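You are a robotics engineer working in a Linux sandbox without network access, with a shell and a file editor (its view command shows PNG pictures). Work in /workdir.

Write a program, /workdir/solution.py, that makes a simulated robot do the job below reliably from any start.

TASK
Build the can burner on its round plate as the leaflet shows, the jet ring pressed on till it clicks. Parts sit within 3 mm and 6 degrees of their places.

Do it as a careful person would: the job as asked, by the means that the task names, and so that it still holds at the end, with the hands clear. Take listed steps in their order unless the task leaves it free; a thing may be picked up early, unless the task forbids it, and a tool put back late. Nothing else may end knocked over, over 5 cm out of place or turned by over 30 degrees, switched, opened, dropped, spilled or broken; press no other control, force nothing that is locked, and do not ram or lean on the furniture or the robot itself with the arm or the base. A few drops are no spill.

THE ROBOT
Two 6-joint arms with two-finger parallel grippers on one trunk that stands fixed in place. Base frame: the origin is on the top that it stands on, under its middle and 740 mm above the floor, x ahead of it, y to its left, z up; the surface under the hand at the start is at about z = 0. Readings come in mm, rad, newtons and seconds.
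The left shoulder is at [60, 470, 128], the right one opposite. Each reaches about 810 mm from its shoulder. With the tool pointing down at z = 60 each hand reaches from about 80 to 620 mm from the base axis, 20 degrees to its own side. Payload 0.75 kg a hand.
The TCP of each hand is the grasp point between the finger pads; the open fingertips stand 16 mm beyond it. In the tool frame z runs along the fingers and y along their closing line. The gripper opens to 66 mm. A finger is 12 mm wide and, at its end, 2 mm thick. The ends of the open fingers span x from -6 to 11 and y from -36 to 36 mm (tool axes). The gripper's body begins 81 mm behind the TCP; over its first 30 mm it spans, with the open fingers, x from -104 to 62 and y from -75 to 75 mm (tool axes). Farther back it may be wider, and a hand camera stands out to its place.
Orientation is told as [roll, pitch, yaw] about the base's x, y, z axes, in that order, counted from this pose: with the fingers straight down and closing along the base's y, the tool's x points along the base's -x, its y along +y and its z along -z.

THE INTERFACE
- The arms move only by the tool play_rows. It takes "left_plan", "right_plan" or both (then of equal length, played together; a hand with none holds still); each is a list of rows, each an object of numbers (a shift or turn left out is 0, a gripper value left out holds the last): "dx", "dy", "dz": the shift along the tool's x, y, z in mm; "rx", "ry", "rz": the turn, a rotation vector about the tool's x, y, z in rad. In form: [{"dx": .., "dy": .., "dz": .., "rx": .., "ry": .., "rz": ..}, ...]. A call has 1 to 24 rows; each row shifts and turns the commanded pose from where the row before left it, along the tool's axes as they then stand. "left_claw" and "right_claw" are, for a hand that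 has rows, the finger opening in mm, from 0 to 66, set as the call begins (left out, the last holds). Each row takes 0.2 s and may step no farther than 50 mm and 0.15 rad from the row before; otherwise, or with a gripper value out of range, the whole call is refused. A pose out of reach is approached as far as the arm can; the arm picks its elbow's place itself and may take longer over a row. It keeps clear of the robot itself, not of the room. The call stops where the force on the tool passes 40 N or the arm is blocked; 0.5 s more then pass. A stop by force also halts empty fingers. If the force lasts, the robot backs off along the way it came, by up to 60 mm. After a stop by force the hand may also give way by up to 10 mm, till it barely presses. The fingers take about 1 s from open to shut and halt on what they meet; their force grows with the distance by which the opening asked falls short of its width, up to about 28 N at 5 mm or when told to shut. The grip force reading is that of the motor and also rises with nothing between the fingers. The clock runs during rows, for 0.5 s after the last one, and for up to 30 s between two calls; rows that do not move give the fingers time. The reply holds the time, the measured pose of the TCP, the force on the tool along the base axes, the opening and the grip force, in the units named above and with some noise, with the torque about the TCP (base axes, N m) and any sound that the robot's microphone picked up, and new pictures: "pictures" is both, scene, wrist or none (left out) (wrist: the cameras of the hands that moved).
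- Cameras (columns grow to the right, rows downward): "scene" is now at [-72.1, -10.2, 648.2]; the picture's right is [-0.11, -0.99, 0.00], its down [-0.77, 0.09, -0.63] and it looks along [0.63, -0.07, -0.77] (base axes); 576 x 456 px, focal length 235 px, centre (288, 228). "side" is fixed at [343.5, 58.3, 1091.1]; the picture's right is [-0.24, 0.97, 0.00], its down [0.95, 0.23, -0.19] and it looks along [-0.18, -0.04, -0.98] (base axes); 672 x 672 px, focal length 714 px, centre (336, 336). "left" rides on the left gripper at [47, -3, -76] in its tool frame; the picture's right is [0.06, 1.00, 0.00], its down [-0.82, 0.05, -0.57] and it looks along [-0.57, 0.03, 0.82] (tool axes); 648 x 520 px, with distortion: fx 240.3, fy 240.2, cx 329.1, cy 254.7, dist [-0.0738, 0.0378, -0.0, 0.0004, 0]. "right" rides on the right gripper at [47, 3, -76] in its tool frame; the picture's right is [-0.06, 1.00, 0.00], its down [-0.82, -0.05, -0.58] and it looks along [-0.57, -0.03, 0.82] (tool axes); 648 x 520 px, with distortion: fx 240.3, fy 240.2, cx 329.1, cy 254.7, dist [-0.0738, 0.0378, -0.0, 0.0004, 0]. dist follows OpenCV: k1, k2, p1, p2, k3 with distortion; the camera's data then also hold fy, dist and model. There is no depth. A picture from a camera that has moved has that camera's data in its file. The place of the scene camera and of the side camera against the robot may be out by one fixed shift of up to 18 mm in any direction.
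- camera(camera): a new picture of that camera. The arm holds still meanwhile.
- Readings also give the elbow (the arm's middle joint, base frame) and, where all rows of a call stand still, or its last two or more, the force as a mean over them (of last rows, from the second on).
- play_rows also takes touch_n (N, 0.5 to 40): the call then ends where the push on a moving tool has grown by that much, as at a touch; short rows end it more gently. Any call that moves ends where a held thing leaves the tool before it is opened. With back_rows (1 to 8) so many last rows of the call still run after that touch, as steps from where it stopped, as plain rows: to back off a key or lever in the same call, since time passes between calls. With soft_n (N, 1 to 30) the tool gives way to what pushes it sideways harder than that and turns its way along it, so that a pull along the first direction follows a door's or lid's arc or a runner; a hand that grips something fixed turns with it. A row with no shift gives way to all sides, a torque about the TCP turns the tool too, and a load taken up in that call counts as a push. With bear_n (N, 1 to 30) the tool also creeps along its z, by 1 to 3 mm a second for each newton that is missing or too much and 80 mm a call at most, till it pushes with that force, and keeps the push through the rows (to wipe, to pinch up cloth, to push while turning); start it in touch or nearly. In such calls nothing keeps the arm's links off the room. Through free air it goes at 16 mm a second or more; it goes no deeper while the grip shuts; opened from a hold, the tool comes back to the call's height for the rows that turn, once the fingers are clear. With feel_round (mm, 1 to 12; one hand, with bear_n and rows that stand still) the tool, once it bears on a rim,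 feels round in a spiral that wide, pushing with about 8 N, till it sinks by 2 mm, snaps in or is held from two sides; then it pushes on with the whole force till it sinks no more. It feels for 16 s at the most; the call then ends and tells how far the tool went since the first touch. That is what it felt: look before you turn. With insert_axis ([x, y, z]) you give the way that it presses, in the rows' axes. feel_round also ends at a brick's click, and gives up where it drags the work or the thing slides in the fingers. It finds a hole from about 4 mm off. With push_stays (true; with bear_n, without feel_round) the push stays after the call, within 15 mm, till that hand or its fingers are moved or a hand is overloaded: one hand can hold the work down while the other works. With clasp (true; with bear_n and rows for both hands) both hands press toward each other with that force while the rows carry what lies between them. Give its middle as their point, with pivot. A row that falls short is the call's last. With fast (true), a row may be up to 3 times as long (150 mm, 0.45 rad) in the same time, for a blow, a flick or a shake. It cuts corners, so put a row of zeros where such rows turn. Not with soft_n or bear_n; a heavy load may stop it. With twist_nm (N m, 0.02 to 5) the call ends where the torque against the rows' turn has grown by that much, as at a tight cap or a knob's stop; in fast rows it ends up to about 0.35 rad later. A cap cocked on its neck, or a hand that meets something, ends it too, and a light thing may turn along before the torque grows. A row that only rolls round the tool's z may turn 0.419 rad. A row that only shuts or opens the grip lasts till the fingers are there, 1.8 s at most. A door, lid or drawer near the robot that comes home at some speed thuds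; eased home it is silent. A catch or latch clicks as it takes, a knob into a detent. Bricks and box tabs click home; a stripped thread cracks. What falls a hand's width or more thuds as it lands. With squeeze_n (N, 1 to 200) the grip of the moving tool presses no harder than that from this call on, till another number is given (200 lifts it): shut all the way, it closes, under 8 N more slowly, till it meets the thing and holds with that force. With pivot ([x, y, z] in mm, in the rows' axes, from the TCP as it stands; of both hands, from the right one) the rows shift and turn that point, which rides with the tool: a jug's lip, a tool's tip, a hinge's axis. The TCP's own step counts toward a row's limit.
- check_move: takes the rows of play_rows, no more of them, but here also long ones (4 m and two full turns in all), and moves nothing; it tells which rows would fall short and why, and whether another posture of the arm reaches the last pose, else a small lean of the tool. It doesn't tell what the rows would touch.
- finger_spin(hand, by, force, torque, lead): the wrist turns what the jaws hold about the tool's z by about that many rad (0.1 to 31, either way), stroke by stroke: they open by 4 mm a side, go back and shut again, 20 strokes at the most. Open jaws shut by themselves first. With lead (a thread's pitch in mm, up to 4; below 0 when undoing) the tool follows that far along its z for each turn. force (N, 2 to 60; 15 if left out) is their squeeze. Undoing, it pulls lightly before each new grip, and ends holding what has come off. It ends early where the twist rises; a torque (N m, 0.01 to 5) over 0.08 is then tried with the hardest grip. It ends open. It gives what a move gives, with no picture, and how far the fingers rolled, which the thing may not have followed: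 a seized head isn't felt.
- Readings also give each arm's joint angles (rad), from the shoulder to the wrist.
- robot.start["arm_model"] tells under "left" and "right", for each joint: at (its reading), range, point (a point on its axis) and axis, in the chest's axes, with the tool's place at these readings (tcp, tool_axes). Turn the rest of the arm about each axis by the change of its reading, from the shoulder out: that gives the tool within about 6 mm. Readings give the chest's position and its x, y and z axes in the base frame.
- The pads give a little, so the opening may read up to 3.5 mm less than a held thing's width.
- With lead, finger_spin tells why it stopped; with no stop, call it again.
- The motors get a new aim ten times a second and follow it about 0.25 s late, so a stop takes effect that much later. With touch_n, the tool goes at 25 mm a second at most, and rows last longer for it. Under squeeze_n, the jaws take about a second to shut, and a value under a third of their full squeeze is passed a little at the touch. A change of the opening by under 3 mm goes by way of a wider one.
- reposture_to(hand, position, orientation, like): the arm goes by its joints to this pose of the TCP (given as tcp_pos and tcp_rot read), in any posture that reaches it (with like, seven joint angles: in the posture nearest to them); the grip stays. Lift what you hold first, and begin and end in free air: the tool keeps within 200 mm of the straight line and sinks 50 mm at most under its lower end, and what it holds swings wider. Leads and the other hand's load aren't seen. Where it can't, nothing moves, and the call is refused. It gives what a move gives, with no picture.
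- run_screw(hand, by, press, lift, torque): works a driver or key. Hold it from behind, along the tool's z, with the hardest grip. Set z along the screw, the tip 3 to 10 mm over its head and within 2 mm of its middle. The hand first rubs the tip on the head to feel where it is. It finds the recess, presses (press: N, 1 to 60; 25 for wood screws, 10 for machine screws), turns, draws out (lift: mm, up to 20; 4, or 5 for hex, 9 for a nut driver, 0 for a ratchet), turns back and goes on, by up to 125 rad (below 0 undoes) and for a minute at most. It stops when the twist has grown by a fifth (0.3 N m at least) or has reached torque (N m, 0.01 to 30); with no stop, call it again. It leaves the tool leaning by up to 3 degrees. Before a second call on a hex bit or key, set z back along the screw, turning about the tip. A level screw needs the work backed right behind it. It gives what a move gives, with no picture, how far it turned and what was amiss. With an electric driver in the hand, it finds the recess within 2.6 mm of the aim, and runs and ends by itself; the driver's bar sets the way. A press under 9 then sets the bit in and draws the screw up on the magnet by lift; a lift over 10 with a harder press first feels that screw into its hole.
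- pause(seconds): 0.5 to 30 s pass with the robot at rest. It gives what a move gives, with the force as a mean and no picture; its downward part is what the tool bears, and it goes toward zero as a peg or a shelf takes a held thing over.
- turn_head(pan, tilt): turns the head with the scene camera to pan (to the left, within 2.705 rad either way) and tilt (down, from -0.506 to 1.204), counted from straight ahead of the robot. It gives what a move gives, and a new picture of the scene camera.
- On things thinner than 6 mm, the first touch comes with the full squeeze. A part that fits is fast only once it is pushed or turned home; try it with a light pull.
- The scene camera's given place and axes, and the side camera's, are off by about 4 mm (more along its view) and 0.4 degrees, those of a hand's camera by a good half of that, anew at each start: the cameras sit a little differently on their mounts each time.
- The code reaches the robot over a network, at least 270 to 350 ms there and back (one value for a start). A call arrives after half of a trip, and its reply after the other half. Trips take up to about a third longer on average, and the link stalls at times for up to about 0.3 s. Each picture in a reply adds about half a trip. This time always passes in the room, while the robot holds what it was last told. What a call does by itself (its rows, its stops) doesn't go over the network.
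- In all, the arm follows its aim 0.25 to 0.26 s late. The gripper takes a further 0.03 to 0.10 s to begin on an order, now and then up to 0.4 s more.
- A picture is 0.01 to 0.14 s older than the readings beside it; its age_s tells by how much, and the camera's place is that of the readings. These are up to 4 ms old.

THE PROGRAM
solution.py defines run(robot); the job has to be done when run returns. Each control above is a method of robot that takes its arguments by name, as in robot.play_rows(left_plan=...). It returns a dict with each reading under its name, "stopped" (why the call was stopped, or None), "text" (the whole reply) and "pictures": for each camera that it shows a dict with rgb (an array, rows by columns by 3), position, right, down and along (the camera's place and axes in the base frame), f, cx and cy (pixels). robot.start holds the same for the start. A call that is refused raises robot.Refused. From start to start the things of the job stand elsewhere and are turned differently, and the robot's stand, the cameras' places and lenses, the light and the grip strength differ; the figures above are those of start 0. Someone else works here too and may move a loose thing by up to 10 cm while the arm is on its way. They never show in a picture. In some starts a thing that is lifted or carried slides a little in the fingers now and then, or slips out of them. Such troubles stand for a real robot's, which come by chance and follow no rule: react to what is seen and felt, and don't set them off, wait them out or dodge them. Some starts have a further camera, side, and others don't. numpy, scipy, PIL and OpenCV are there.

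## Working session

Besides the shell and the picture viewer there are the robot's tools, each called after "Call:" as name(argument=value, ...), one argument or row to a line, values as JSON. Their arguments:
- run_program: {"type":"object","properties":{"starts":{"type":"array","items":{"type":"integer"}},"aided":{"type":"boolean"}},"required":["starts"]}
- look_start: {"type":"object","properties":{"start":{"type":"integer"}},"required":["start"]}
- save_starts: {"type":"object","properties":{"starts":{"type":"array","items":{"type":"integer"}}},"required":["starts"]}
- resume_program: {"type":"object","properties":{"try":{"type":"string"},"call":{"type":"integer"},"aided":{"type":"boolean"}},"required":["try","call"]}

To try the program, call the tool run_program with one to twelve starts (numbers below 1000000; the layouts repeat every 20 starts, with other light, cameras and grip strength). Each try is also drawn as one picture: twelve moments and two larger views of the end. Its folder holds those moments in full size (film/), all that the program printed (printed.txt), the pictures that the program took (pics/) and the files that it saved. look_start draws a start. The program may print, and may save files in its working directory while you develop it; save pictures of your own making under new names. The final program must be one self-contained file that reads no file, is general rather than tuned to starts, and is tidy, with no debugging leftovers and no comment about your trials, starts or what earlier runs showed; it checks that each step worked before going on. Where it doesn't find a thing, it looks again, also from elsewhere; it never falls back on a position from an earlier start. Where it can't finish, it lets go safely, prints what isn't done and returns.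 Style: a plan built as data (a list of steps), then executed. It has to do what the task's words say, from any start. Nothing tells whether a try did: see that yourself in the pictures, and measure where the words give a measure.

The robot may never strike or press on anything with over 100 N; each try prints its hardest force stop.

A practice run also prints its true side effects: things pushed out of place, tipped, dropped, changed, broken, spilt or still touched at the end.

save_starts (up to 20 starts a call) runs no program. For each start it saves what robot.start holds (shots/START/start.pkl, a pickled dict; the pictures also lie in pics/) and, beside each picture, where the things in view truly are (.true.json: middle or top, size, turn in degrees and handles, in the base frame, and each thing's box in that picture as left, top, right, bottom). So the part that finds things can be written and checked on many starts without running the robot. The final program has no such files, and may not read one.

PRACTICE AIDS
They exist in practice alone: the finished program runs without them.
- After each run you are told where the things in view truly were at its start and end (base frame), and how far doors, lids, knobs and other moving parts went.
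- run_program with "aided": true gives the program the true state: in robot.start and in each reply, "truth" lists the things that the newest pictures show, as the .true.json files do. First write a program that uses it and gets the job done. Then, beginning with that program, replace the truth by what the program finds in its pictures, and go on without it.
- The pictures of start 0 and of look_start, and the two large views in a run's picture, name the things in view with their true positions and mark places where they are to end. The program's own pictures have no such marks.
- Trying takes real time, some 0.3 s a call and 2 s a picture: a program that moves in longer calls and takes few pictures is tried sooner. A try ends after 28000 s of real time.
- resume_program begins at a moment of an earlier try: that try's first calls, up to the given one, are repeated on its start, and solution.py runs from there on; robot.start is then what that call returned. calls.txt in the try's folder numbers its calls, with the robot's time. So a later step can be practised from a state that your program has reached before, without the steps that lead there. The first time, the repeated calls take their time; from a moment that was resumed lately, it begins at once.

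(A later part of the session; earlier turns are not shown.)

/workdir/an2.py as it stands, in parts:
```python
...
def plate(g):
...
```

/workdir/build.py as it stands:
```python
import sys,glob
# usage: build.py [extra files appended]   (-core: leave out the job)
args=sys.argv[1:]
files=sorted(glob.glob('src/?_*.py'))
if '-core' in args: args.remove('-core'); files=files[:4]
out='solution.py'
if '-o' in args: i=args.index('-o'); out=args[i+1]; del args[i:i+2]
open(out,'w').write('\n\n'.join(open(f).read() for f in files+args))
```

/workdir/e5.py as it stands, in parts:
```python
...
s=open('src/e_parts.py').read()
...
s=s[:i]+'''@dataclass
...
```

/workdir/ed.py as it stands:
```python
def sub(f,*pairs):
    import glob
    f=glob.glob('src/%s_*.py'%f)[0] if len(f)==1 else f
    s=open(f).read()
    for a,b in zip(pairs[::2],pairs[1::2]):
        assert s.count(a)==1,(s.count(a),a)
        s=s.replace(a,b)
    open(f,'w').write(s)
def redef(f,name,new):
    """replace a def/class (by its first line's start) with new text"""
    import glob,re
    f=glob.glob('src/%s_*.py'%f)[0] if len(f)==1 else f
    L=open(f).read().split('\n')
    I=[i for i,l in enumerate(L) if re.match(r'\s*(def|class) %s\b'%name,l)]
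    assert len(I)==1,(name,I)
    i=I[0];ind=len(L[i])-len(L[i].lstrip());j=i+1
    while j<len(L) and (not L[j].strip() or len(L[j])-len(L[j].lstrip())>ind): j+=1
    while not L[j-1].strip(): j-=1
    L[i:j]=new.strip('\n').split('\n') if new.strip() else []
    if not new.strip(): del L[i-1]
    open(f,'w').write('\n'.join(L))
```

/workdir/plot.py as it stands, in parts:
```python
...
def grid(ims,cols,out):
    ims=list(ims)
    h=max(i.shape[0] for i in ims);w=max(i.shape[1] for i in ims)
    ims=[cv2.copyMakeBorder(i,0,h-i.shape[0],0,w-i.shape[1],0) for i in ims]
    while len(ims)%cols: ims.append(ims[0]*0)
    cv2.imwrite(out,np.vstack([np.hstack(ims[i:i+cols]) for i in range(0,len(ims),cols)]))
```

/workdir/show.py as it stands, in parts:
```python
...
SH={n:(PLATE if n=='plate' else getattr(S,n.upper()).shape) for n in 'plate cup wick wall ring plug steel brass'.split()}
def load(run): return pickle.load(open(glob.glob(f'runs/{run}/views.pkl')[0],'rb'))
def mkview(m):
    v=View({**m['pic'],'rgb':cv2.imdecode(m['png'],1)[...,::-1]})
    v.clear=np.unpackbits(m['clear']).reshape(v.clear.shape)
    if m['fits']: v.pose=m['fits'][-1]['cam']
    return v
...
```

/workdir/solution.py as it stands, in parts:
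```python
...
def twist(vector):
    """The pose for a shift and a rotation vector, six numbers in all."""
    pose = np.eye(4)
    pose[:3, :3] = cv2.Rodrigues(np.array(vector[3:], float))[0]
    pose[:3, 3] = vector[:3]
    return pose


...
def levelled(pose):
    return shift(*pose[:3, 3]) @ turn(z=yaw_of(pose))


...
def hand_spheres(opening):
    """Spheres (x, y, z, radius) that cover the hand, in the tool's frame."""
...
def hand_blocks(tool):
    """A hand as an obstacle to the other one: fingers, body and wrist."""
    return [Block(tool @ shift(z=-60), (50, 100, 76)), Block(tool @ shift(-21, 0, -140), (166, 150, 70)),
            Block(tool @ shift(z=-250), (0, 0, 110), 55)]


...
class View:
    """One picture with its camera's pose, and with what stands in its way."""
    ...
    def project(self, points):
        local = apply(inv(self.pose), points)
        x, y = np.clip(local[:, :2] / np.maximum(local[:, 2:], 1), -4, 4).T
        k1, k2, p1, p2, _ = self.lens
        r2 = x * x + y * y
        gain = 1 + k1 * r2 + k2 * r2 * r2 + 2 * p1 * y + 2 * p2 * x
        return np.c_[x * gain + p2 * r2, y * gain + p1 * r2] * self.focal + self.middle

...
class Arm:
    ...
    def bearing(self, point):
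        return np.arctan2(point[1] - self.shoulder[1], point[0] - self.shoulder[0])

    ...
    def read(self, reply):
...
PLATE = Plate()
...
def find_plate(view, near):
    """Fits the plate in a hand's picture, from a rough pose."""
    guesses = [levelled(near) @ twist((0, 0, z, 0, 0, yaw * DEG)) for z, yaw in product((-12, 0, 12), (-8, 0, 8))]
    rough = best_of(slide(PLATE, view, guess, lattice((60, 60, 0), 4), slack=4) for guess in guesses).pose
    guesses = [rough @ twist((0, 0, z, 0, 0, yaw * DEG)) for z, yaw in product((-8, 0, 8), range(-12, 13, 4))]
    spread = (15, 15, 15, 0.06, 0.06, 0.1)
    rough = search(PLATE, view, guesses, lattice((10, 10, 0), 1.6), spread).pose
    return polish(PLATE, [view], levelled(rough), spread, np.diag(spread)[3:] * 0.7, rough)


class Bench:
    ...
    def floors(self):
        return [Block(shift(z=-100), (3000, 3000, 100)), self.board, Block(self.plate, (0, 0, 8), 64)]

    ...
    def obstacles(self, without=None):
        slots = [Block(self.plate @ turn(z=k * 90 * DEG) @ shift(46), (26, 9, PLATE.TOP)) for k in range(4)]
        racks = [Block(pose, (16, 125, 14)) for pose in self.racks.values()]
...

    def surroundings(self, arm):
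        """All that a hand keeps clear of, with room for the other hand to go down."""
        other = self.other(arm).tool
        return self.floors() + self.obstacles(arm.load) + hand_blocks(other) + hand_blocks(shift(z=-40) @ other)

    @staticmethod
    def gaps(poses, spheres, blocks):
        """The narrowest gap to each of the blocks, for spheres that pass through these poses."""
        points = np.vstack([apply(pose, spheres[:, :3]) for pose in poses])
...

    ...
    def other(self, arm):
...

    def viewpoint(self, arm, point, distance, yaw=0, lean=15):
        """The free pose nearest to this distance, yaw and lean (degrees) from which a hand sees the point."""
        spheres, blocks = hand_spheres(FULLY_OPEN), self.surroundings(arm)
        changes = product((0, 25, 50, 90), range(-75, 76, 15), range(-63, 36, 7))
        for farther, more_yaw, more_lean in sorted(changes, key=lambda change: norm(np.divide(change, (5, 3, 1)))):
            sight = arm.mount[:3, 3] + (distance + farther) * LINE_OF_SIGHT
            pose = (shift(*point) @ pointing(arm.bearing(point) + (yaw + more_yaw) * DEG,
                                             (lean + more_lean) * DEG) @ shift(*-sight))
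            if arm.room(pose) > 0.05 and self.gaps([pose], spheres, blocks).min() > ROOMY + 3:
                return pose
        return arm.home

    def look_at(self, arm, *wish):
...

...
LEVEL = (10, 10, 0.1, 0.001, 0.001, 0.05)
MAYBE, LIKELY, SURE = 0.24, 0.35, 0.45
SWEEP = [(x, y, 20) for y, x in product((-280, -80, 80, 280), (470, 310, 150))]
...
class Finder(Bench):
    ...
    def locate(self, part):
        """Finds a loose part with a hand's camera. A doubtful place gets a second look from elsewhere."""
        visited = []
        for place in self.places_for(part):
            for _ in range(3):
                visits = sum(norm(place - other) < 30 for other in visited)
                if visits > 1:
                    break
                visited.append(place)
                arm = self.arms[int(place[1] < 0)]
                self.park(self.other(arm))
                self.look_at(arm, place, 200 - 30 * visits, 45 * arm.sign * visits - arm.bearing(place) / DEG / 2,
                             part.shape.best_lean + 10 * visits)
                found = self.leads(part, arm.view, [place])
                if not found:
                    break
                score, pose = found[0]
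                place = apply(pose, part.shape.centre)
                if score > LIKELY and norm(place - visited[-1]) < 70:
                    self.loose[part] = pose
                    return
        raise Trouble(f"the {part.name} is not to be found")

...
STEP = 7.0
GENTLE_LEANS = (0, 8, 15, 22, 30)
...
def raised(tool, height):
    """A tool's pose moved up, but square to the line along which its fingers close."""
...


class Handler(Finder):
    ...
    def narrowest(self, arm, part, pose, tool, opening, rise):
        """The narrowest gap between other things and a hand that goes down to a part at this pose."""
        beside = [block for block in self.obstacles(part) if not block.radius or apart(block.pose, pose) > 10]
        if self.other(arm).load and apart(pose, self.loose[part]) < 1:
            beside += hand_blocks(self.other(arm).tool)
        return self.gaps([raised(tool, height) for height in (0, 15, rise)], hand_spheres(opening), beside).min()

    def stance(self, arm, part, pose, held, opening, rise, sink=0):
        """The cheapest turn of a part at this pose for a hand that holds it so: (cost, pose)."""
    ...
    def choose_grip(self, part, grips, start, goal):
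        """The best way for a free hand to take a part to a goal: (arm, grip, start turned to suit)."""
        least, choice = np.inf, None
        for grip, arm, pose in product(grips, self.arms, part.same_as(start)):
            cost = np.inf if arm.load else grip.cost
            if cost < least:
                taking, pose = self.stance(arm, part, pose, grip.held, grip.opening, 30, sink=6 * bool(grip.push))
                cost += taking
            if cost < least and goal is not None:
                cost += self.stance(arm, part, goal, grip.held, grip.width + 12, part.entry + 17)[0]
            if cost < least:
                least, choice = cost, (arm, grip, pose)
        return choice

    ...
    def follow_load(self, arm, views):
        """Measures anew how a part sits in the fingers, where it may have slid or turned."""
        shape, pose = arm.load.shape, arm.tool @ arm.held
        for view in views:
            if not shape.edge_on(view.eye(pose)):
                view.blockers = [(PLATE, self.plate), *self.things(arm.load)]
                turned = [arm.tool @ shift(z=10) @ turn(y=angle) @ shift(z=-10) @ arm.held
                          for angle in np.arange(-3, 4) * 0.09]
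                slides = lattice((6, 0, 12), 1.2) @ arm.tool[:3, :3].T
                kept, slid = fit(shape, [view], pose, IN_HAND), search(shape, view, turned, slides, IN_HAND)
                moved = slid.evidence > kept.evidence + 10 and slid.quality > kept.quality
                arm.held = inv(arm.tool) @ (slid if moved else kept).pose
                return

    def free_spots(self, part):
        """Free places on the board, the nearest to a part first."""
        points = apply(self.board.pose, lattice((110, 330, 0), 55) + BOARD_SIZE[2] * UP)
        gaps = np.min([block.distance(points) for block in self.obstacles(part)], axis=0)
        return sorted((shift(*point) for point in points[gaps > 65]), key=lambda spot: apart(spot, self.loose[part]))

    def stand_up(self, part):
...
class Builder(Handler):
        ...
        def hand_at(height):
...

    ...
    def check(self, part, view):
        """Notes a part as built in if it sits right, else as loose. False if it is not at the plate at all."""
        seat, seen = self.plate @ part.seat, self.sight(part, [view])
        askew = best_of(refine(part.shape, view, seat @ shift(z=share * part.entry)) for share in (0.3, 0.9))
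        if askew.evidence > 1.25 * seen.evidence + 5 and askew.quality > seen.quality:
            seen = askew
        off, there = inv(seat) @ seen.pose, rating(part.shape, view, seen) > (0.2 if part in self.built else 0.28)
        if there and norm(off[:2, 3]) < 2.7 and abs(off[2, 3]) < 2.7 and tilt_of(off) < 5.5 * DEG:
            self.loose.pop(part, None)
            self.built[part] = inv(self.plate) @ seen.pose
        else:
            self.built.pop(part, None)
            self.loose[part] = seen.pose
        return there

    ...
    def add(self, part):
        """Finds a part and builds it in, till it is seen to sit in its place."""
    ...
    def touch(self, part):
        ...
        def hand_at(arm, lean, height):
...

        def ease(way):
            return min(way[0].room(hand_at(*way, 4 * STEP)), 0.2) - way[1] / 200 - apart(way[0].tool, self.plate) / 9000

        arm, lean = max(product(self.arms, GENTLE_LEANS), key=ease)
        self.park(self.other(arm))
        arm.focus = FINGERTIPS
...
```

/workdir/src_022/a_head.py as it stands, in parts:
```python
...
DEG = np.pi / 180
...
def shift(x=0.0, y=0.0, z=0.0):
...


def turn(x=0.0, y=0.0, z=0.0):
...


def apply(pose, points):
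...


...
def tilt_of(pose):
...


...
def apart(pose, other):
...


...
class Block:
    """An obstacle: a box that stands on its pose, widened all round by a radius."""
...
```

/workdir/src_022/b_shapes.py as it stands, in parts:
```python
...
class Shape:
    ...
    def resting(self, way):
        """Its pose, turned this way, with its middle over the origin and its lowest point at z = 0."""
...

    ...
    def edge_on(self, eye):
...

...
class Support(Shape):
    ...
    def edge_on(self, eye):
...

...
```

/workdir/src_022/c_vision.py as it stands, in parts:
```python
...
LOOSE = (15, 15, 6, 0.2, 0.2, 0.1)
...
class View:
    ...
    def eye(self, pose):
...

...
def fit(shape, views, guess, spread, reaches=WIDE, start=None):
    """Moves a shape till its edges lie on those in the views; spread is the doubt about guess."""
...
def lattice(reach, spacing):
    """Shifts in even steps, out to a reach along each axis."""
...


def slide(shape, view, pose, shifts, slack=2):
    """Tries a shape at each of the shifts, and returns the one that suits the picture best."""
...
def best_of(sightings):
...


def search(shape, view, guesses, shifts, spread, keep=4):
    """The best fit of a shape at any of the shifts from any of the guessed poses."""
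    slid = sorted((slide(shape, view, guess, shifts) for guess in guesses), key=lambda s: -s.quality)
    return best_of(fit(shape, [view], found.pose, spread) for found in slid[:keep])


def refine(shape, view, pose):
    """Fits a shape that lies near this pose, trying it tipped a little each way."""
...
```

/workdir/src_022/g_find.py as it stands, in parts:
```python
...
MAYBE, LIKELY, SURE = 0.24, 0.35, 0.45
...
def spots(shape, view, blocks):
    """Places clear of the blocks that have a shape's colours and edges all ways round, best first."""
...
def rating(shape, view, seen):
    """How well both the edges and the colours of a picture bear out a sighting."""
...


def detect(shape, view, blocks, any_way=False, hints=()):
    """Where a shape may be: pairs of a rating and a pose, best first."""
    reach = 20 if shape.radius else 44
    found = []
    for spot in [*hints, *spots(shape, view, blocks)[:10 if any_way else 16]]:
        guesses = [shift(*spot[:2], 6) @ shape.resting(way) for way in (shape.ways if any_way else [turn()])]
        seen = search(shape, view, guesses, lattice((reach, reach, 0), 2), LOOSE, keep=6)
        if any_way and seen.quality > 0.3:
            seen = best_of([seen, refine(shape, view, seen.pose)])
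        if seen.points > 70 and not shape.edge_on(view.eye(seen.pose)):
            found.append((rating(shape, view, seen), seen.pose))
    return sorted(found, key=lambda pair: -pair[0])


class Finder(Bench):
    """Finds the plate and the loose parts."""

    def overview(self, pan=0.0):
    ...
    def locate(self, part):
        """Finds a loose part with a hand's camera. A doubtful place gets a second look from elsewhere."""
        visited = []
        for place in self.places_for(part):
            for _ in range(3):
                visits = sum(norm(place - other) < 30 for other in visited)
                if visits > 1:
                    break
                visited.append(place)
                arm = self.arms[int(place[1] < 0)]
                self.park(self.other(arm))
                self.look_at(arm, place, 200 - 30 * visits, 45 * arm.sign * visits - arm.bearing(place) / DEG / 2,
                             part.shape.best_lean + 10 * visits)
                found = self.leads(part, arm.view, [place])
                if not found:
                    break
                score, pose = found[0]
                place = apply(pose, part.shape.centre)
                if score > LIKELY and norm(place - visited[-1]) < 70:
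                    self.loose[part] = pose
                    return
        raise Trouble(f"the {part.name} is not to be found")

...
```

```bash
cd /workdir && cat > e7.py <<'EOF'
from ed import *
redef('c','search','''
def search(shape, view, guesses, shifts, spread, keep=4):
    """The best fit of a shape at any of the shifts from the guessed poses, the likeliest one first."""
    first, *others = (slide(shape, view, guess, shifts) for guess in guesses)
    others.sort(key=lambda sighting: -sighting.quality)
    return best_of(fit(shape, [view], found.pose, spread) for found in [first, *others[:keep]])
''')
redef('g','detect','''
def detect(shape, view, blocks, any_way=False, hints=()):
    """Where a shape may be: pairs of a rating and a pose, best first."""
    reach = 20 if shape.radius else 44
    ways = [shape.resting(way) for way in (shape.ways if any_way else [turn()])]
    sightings = []
    for spot in [*hints, *spots(shape, view, blocks)[:10 if any_way else 16]]:
        guesses = [shift(*spot[:2], 6) @ way for way in ways]
        seen = search(shape, view, guesses, lattice((reach, reach, 0), 2), LOOSE, keep=6)
        if any_way and seen.quality > 0.3:
            seen = best_of([seen, refine(shape, view, seen.pose)])
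        if seen.points > 70 and not shape.edge_on(view.eye(seen.pose)):
            sightings.append(seen)
    found = [(rating(shape, view, seen), seen.pose) for seen in sightings
             if seen is best_of(rival for rival in sightings if apart(rival.pose, seen.pose) < 10)]
    return sorted(found, key=lambda pair: -pair[0])
''')
sub('g','''                if score > LIKELY and norm(place - visited[-1]) < 70:
''','''                off = norm(place - visited[-1])
                if score > LIKELY and off < 70 or score > 0.28 and off < 12:
''')
EOF
python3 e7.py; python3 build.py; cat > ev8.py <<'EOF'
from show import *
K=pickle.load(open('v/located.pkl','rb'));k0=sys.argv[1];R=[]
for run,k,m,pose in K:
    if k!=k0: continue
    v=mkview(m);v.blockers=[];sh=SH[k];c=apply(pose,sh.centre)
    r=detect(sh,v,[Block(shift(),(0,0,60),55)],True,[c+(5,-4,0)])
    R.append((run,m,c,[(fit(sh,[v],p,LOOSE,(1.5,1.5)),s) for s,p in r]))
    e=[norm(apply(p,sh.centre)-c) for s,p in r]
    print(run,'%.2f e%.0f t%.0f/%.0f'%(r[0][0],e[0],tilt_of(r[0][1])/DEG,tilt_of(pose)/DEG),'false %.2f'%max([0]+[s for (s,p),x in zip(r,e) if x>25]),end=' | ')
pickle.dump(R,open('v/det_%s.pkl'%k0,'wb'))
EOF
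export OMP_NUM_THREADS=1; python3 ev8.py wall > v/o1.txt & python3 ev8.py cup > v/o2.txt; wait; sed 's/_start/_/g' v/o1.txt; echo; echo; sed 's/_start/_/g' v/o2.txt
```

```text
018_20 0.54 e0 t1/1 false 0.17 | 018_27 0.58 e0 t20/20 false 0.25 | 018_27 0.47 e1 t20/19 false 0.28 | 018_27 0.59 e0 t20/20 false 0.22 | 018_27 0.57 e0 t20/20 false 0.21 | 018_27 0.58 e0 t20/20 false 0.21 | 018_27 0.48 e0 t19/19 false 0.20 | 018_27 0.58 e0 t1/1 false 0.20 | 018_28 0.47 e4 t179/2 false 0.13 | 018_33 0.53 e0 t1/1 false 0.18 | 018_34 0.61 e3 t179/1 false 0.18 | 018_35 0.58 e1 t179/1 false 0.18 | 018_36 0.44 e0 t23/23 false 0.24 | 018_37 0.48 e2 t179/1 false 0.19 | 019_21 0.54 e0 t1/1 false 0.21 | 019_22 0.45 e1 t90/90 false 0.27 | 019_22 0.48 e0 t1/1 false 0.30 | 019_23 0.48 e0 t1/1 false 0.15 | 019_29 0.42 e2 t179/1 false 0.17 | 019_30 0.50 e4 t1/2 false 0.21 | 019_31 0.44 e4 t179/2 false 0.17 | 019_32 0.48 e3 t178/1 false 0.24 | 019_34 0.60 e3 t179/1 false 0.20 | 019_35 0.54 e0 t179/1 false 0.16 | 019_38 0.53 e1 t179/0 false 0.22 | 019_39 0.56 e2 t179/1 false 0.20 | 019_47 0.40 e0 t19/19 false 0.17 | 019_47 0.54 e3 t179/1 false 0.18 | 019_47 0.55 e3 t179/1 false 0.18 | 023_29 0.43 e3 t178/1 false 0.17 | 023_48 0.53 e3 t179/1 false 0.15 | 023_49 0.44 e4 t179/2 false 0.18 | 023_50 0.40 e11 t2/2 false 0.21 | 023_51 0.51 e3 t179/1 false 0.17 | 023_52 0.41 e0 t1/1 false 0.23 | 023_53 0.52 e2 t179/1 false 0.18 | 023_54 0.50 e0 t179/1 false 0.24 | 023_55 0.40 e3 t179/1 false 0.13 | 023_56 0.38 e3 t23/32 false 0.17 | 023_57 0.48 e4 t179/1 false 0.17 | 023_58 0.56 e0 t179/0 false 0.26 | 

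018_20 0.55 e0 t2/2 false 0.31 | 018_27 0.54 e0 t4/5 false 0.31 | 018_28 0.57 e1 t1/1 false 0.26 | 018_33 0.66 e1 t1/1 false 0.34 | 018_34 0.62 e0 t1/1 false 0.34 | 018_35 0.54 e0 t1/1 false 0.26 | 018_36 0.58 e0 t2/2 false 0.45 | 018_37 0.59 e0 t1/1 false 0.35 | 018_37 0.61 e0 t1/1 false 0.31 | 019_21 0.59 e0 t2/2 false 0.37 | 019_22 0.60 e6 t12/15 false 0.34 | 019_23 0.60 e5 t1/2 false 0.33 | 019_29 0.47 e0 t2/2 false 0.30 | 019_30 0.62 e0 t0/0 false 0.44 | 019_31 0.56 e0 t11/11 false 0.28 | 019_32 0.61 e0 t2/2 false 0.34 | 019_34 0.65 e0 t1/1 false 0.34 | 019_35 0.51 e0 t1/1 false 0.34 | 019_38 0.56 e5 t1/2 false 0.52 | 019_39 0.53 e0 t2/1 false 0.33 | 019_47 0.55 e0 t3/3 false 0.29 | 023_29 0.47 e0 t2/2 false 0.31 | 023_48 0.57 e0 t1/0 false 0.30 | 023_49 0.55 e0 t1/1 false 0.28 | 023_50 0.57 e1 t1/1 false 0.36 | 023_51 0.67 e0 t6/7 false 0.33 | 023_52 0.56 e0 t1/1 false 0.36 | 023_53 0.54 e1 t1/1 false 0.30 | 023_54 0.63 e5 t1/3 false 0.32 | 023_55 0.42 e1 t0/1 false 0.39 | 023_56 0.54 e0 t1/1 false 0.37 | 023_57 0.68 e0 t1/1 false 0.33 | 023_58 0.56 e5 t1/1 false 0.37 | 
```

```bash
cd /workdir && cat > t6.py <<'EOF'
from show import *
L={48:(554,80),50:(522,23),52:(558,43),53:(514,17),55:(517,-39),58:(509,88)}
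ims=[]
for s,c in L.items():
    m=[m for m in load('023_start%d'%s) if m['pic'].get('dist') is None][0];v=View({**m['pic'],'rgb':cv2.imdecode(m['png'],1)[...,::-1]})
    a,b=np.meshgrid(np.linspace(220,-220,520),np.linspace(160,-160,380))
    P=apply(shift(*c,133)@turn(y=-63*DEG),np.c_[b.ravel(),a.ravel(),0*a.ravel()]+(0,0,25))
    ims.append(cv2.remap(v.rgb[...,::-1].copy(),v.project(P).reshape(380,520,2).astype(np.float32),None,cv2.INTER_CUBIC))
grid(ims,3,'v/a.png')
EOF
python3 t6.py; python3 -m pyflakes solution.py 2>&1 | head; awk 'length>110{print FILENAME": "FNR": "length}' src/*.py
```

```text
python3.13: No module named pyflakes
src/f_bench.py: 17: 114
src/f_bench.py: 61: 112
src/f_bench.py: 104: 115
src/g_find.py: 122: 114
src/h_hand.py: 25: 113
src/h_hand.py: 49: 114
src/h_hand.py: 136: 117
src/i_job.py: 94: 111
src/i_job.py: 99: 114
src/i_job.py: 142: 120
```

View /workdir/v/a.png

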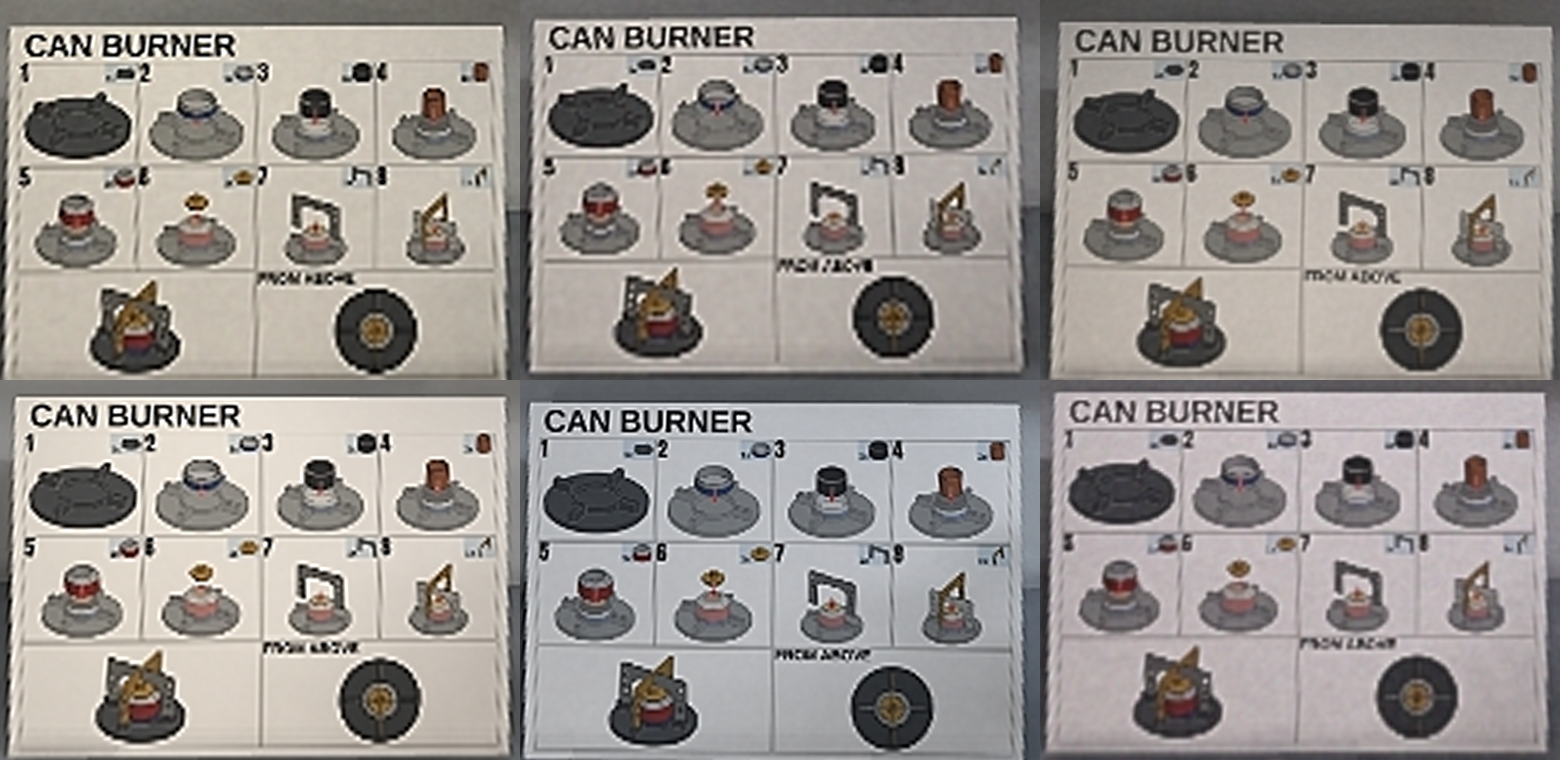

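```bash
cd /workdir && cat > e7.py <<'EOF'
from ed import *
sub('f','''    guesses = [levelled(near) @ twist((0, 0, z, 0, 0, yaw * DEG)) for z, yaw in product((-12, 0, 12), (-8, 0, 8))]
    rough = best_of(slide(PLATE, view, guess, lattice((60, 60, 0), 4), slack=4) for guess in guesses).pose
    guesses = [rough @ twist((0, 0, z, 0, 0, yaw * DEG)) for z, yaw in product((-8, 0, 8), range(-12, 13, 4))]
''','''    def varied(pose, heights, yaws):
        return [pose @ twist((0, 0, z, 0, 0, yaw * DEG)) for z, yaw in product(heights, yaws)]

    guesses = varied(levelled(near), (0, -12, 12), (0, -8, 8))
    rough = best_of(slide(PLATE, view, guess, lattice((60, 60, 0), 4), slack=4) for guess in guesses).pose
    guesses = varied(rough, (0, -8, 8), (0, -4, 4, -8, 8, -12, 12))
''','''        other = self.other(arm).tool
        return self.floors() + self.obstacles(arm.load) + hand_blocks(other) + hand_blocks(shift(z=-40) @ other)
''','''        other = self.other(arm).tool
        hand = hand_blocks(other) + hand_blocks(shift(z=-40) @ other)
        return self.floors() + self.obstacles(arm.load) + hand
''','''        changes = product((0, 25, 50, 90), range(-75, 76, 15), range(-63, 36, 7))
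        for farther, more_yaw, more_lean in sorted(changes, key=lambda change: norm(np.divide(change, (5, 3, 1)))):
''','''        changes = sorted(product((0, 25, 50, 90), range(-75, 76, 15), range(-63, 36, 7)),
                         key=lambda change: norm(np.divide(change, (5, 3, 1))))
        for farther, more_yaw, more_lean in changes:
''')
sub('g','''                self.look_at(arm, place, 200 - 30 * visits, 45 * arm.sign * visits - arm.bearing(place) / DEG / 2,
                             part.shape.best_lean + 10 * visits)
''','''                yaw = 45 * arm.sign * visits - arm.bearing(place) / DEG / 2
                self.look_at(arm, place, 200 - 30 * visits, yaw, part.shape.best_lean + 10 * visits)
''','MAYBE, LIKELY, SURE = 0.24, 0.35, 0.45','MAYBE, AS_EXPECTED, LIKELY, SURE = 0.24, 0.28, 0.35, 0.45','score > 0.28 and','score > AS_EXPECTED and')
sub('h','''        return self.gaps([raised(tool, height) for height in (0, 15, rise)], hand_spheres(opening), beside).min()
''','''        way_down = [raised(tool, height) for height in (0, 15, rise)]
        return self.gaps(way_down, hand_spheres(opening), beside).min()
''','''                taking, pose = self.stance(arm, part, pose, grip.held, grip.opening, 30, sink=6 * bool(grip.push))
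''','''                sink = 6 if grip.push else 0
                taking, pose = self.stance(arm, part, pose, grip.held, grip.opening, 30, sink)
''','''        return sorted((shift(*point) for point in points[gaps > 65]), key=lambda spot: apart(spot, self.loose[part]))
''','''        free = [shift(*point) for point in points[gaps > 65]]
        return sorted(free, key=lambda spot: apart(spot, self.loose[part]))
''','for angle in np.arange(-3, 4) * 0.09]','for angle in (0, -0.09, 0.09, -0.18, 0.18, -0.27, 0.27)]')
sub('i','''        """Notes a part as built in if it sits right, else as loose. False if it is not at the plate at all."""
''','''        """Notes a part as built in if it sits right, else as loose. False if it is not at the plate."""
''','''        off, there = inv(seat) @ seen.pose, rating(part.shape, view, seen) > (0.2 if part in self.built else 0.28)
''','''        off = inv(seat) @ seen.pose
        there = rating(part.shape, view, seen) > (0.2 if part in self.built else AS_EXPECTED)
''','''        def ease(way):
            return min(way[0].room(hand_at(*way, 4 * STEP)), 0.2) - way[1] / 200 - apart(way[0].tool, self.plate) / 9000

        arm, lean = max(product(self.arms, GENTLE_LEANS), key=ease)
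''','''        def ease(arm, lean):
            room = min(arm.room(hand_at(arm, lean, 4 * STEP)), 0.2)
            return room - lean / 200 - apart(arm.tool, self.plate) / 9000

        arm, lean = max(product(self.arms, GENTLE_LEANS), key=lambda way: ease(*way))
''')
EOF
python3 e7.py; python3 build.py; awk 'length>110{print FILENAME": "FNR": "length}' src/*.py; python3 - <<'EOF'
import ast,re,collections
s=open('/workdir/solution.py').read();t=ast.parse(s)
names=set()
for n in ast.walk(t):
    if isinstance(n,(ast.FunctionDef,ast.ClassDef)): names.add(n.name)
    if isinstance(n,ast.Name) and isinstance(n.ctx,ast.Store): names.add(n.id)
    if isinstance(n,ast.Attribute) and isinstance(n.ctx,ast.Store): names.add(n.attr)
    if isinstance(n,ast.arg): names.add(n.arg)
used={n.id for n in ast.walk(t) if isinstance(n,ast.Name) and isinstance(n.ctx,ast.Load)}|{n.attr for n in ast.walk(t) if isinstance(n,ast.Attribute) and isinstance(n.ctx,ast.Load)}
print(names-used)
EOF
python3 build.py dev.py
```

```text
{'_', 'run'}
```

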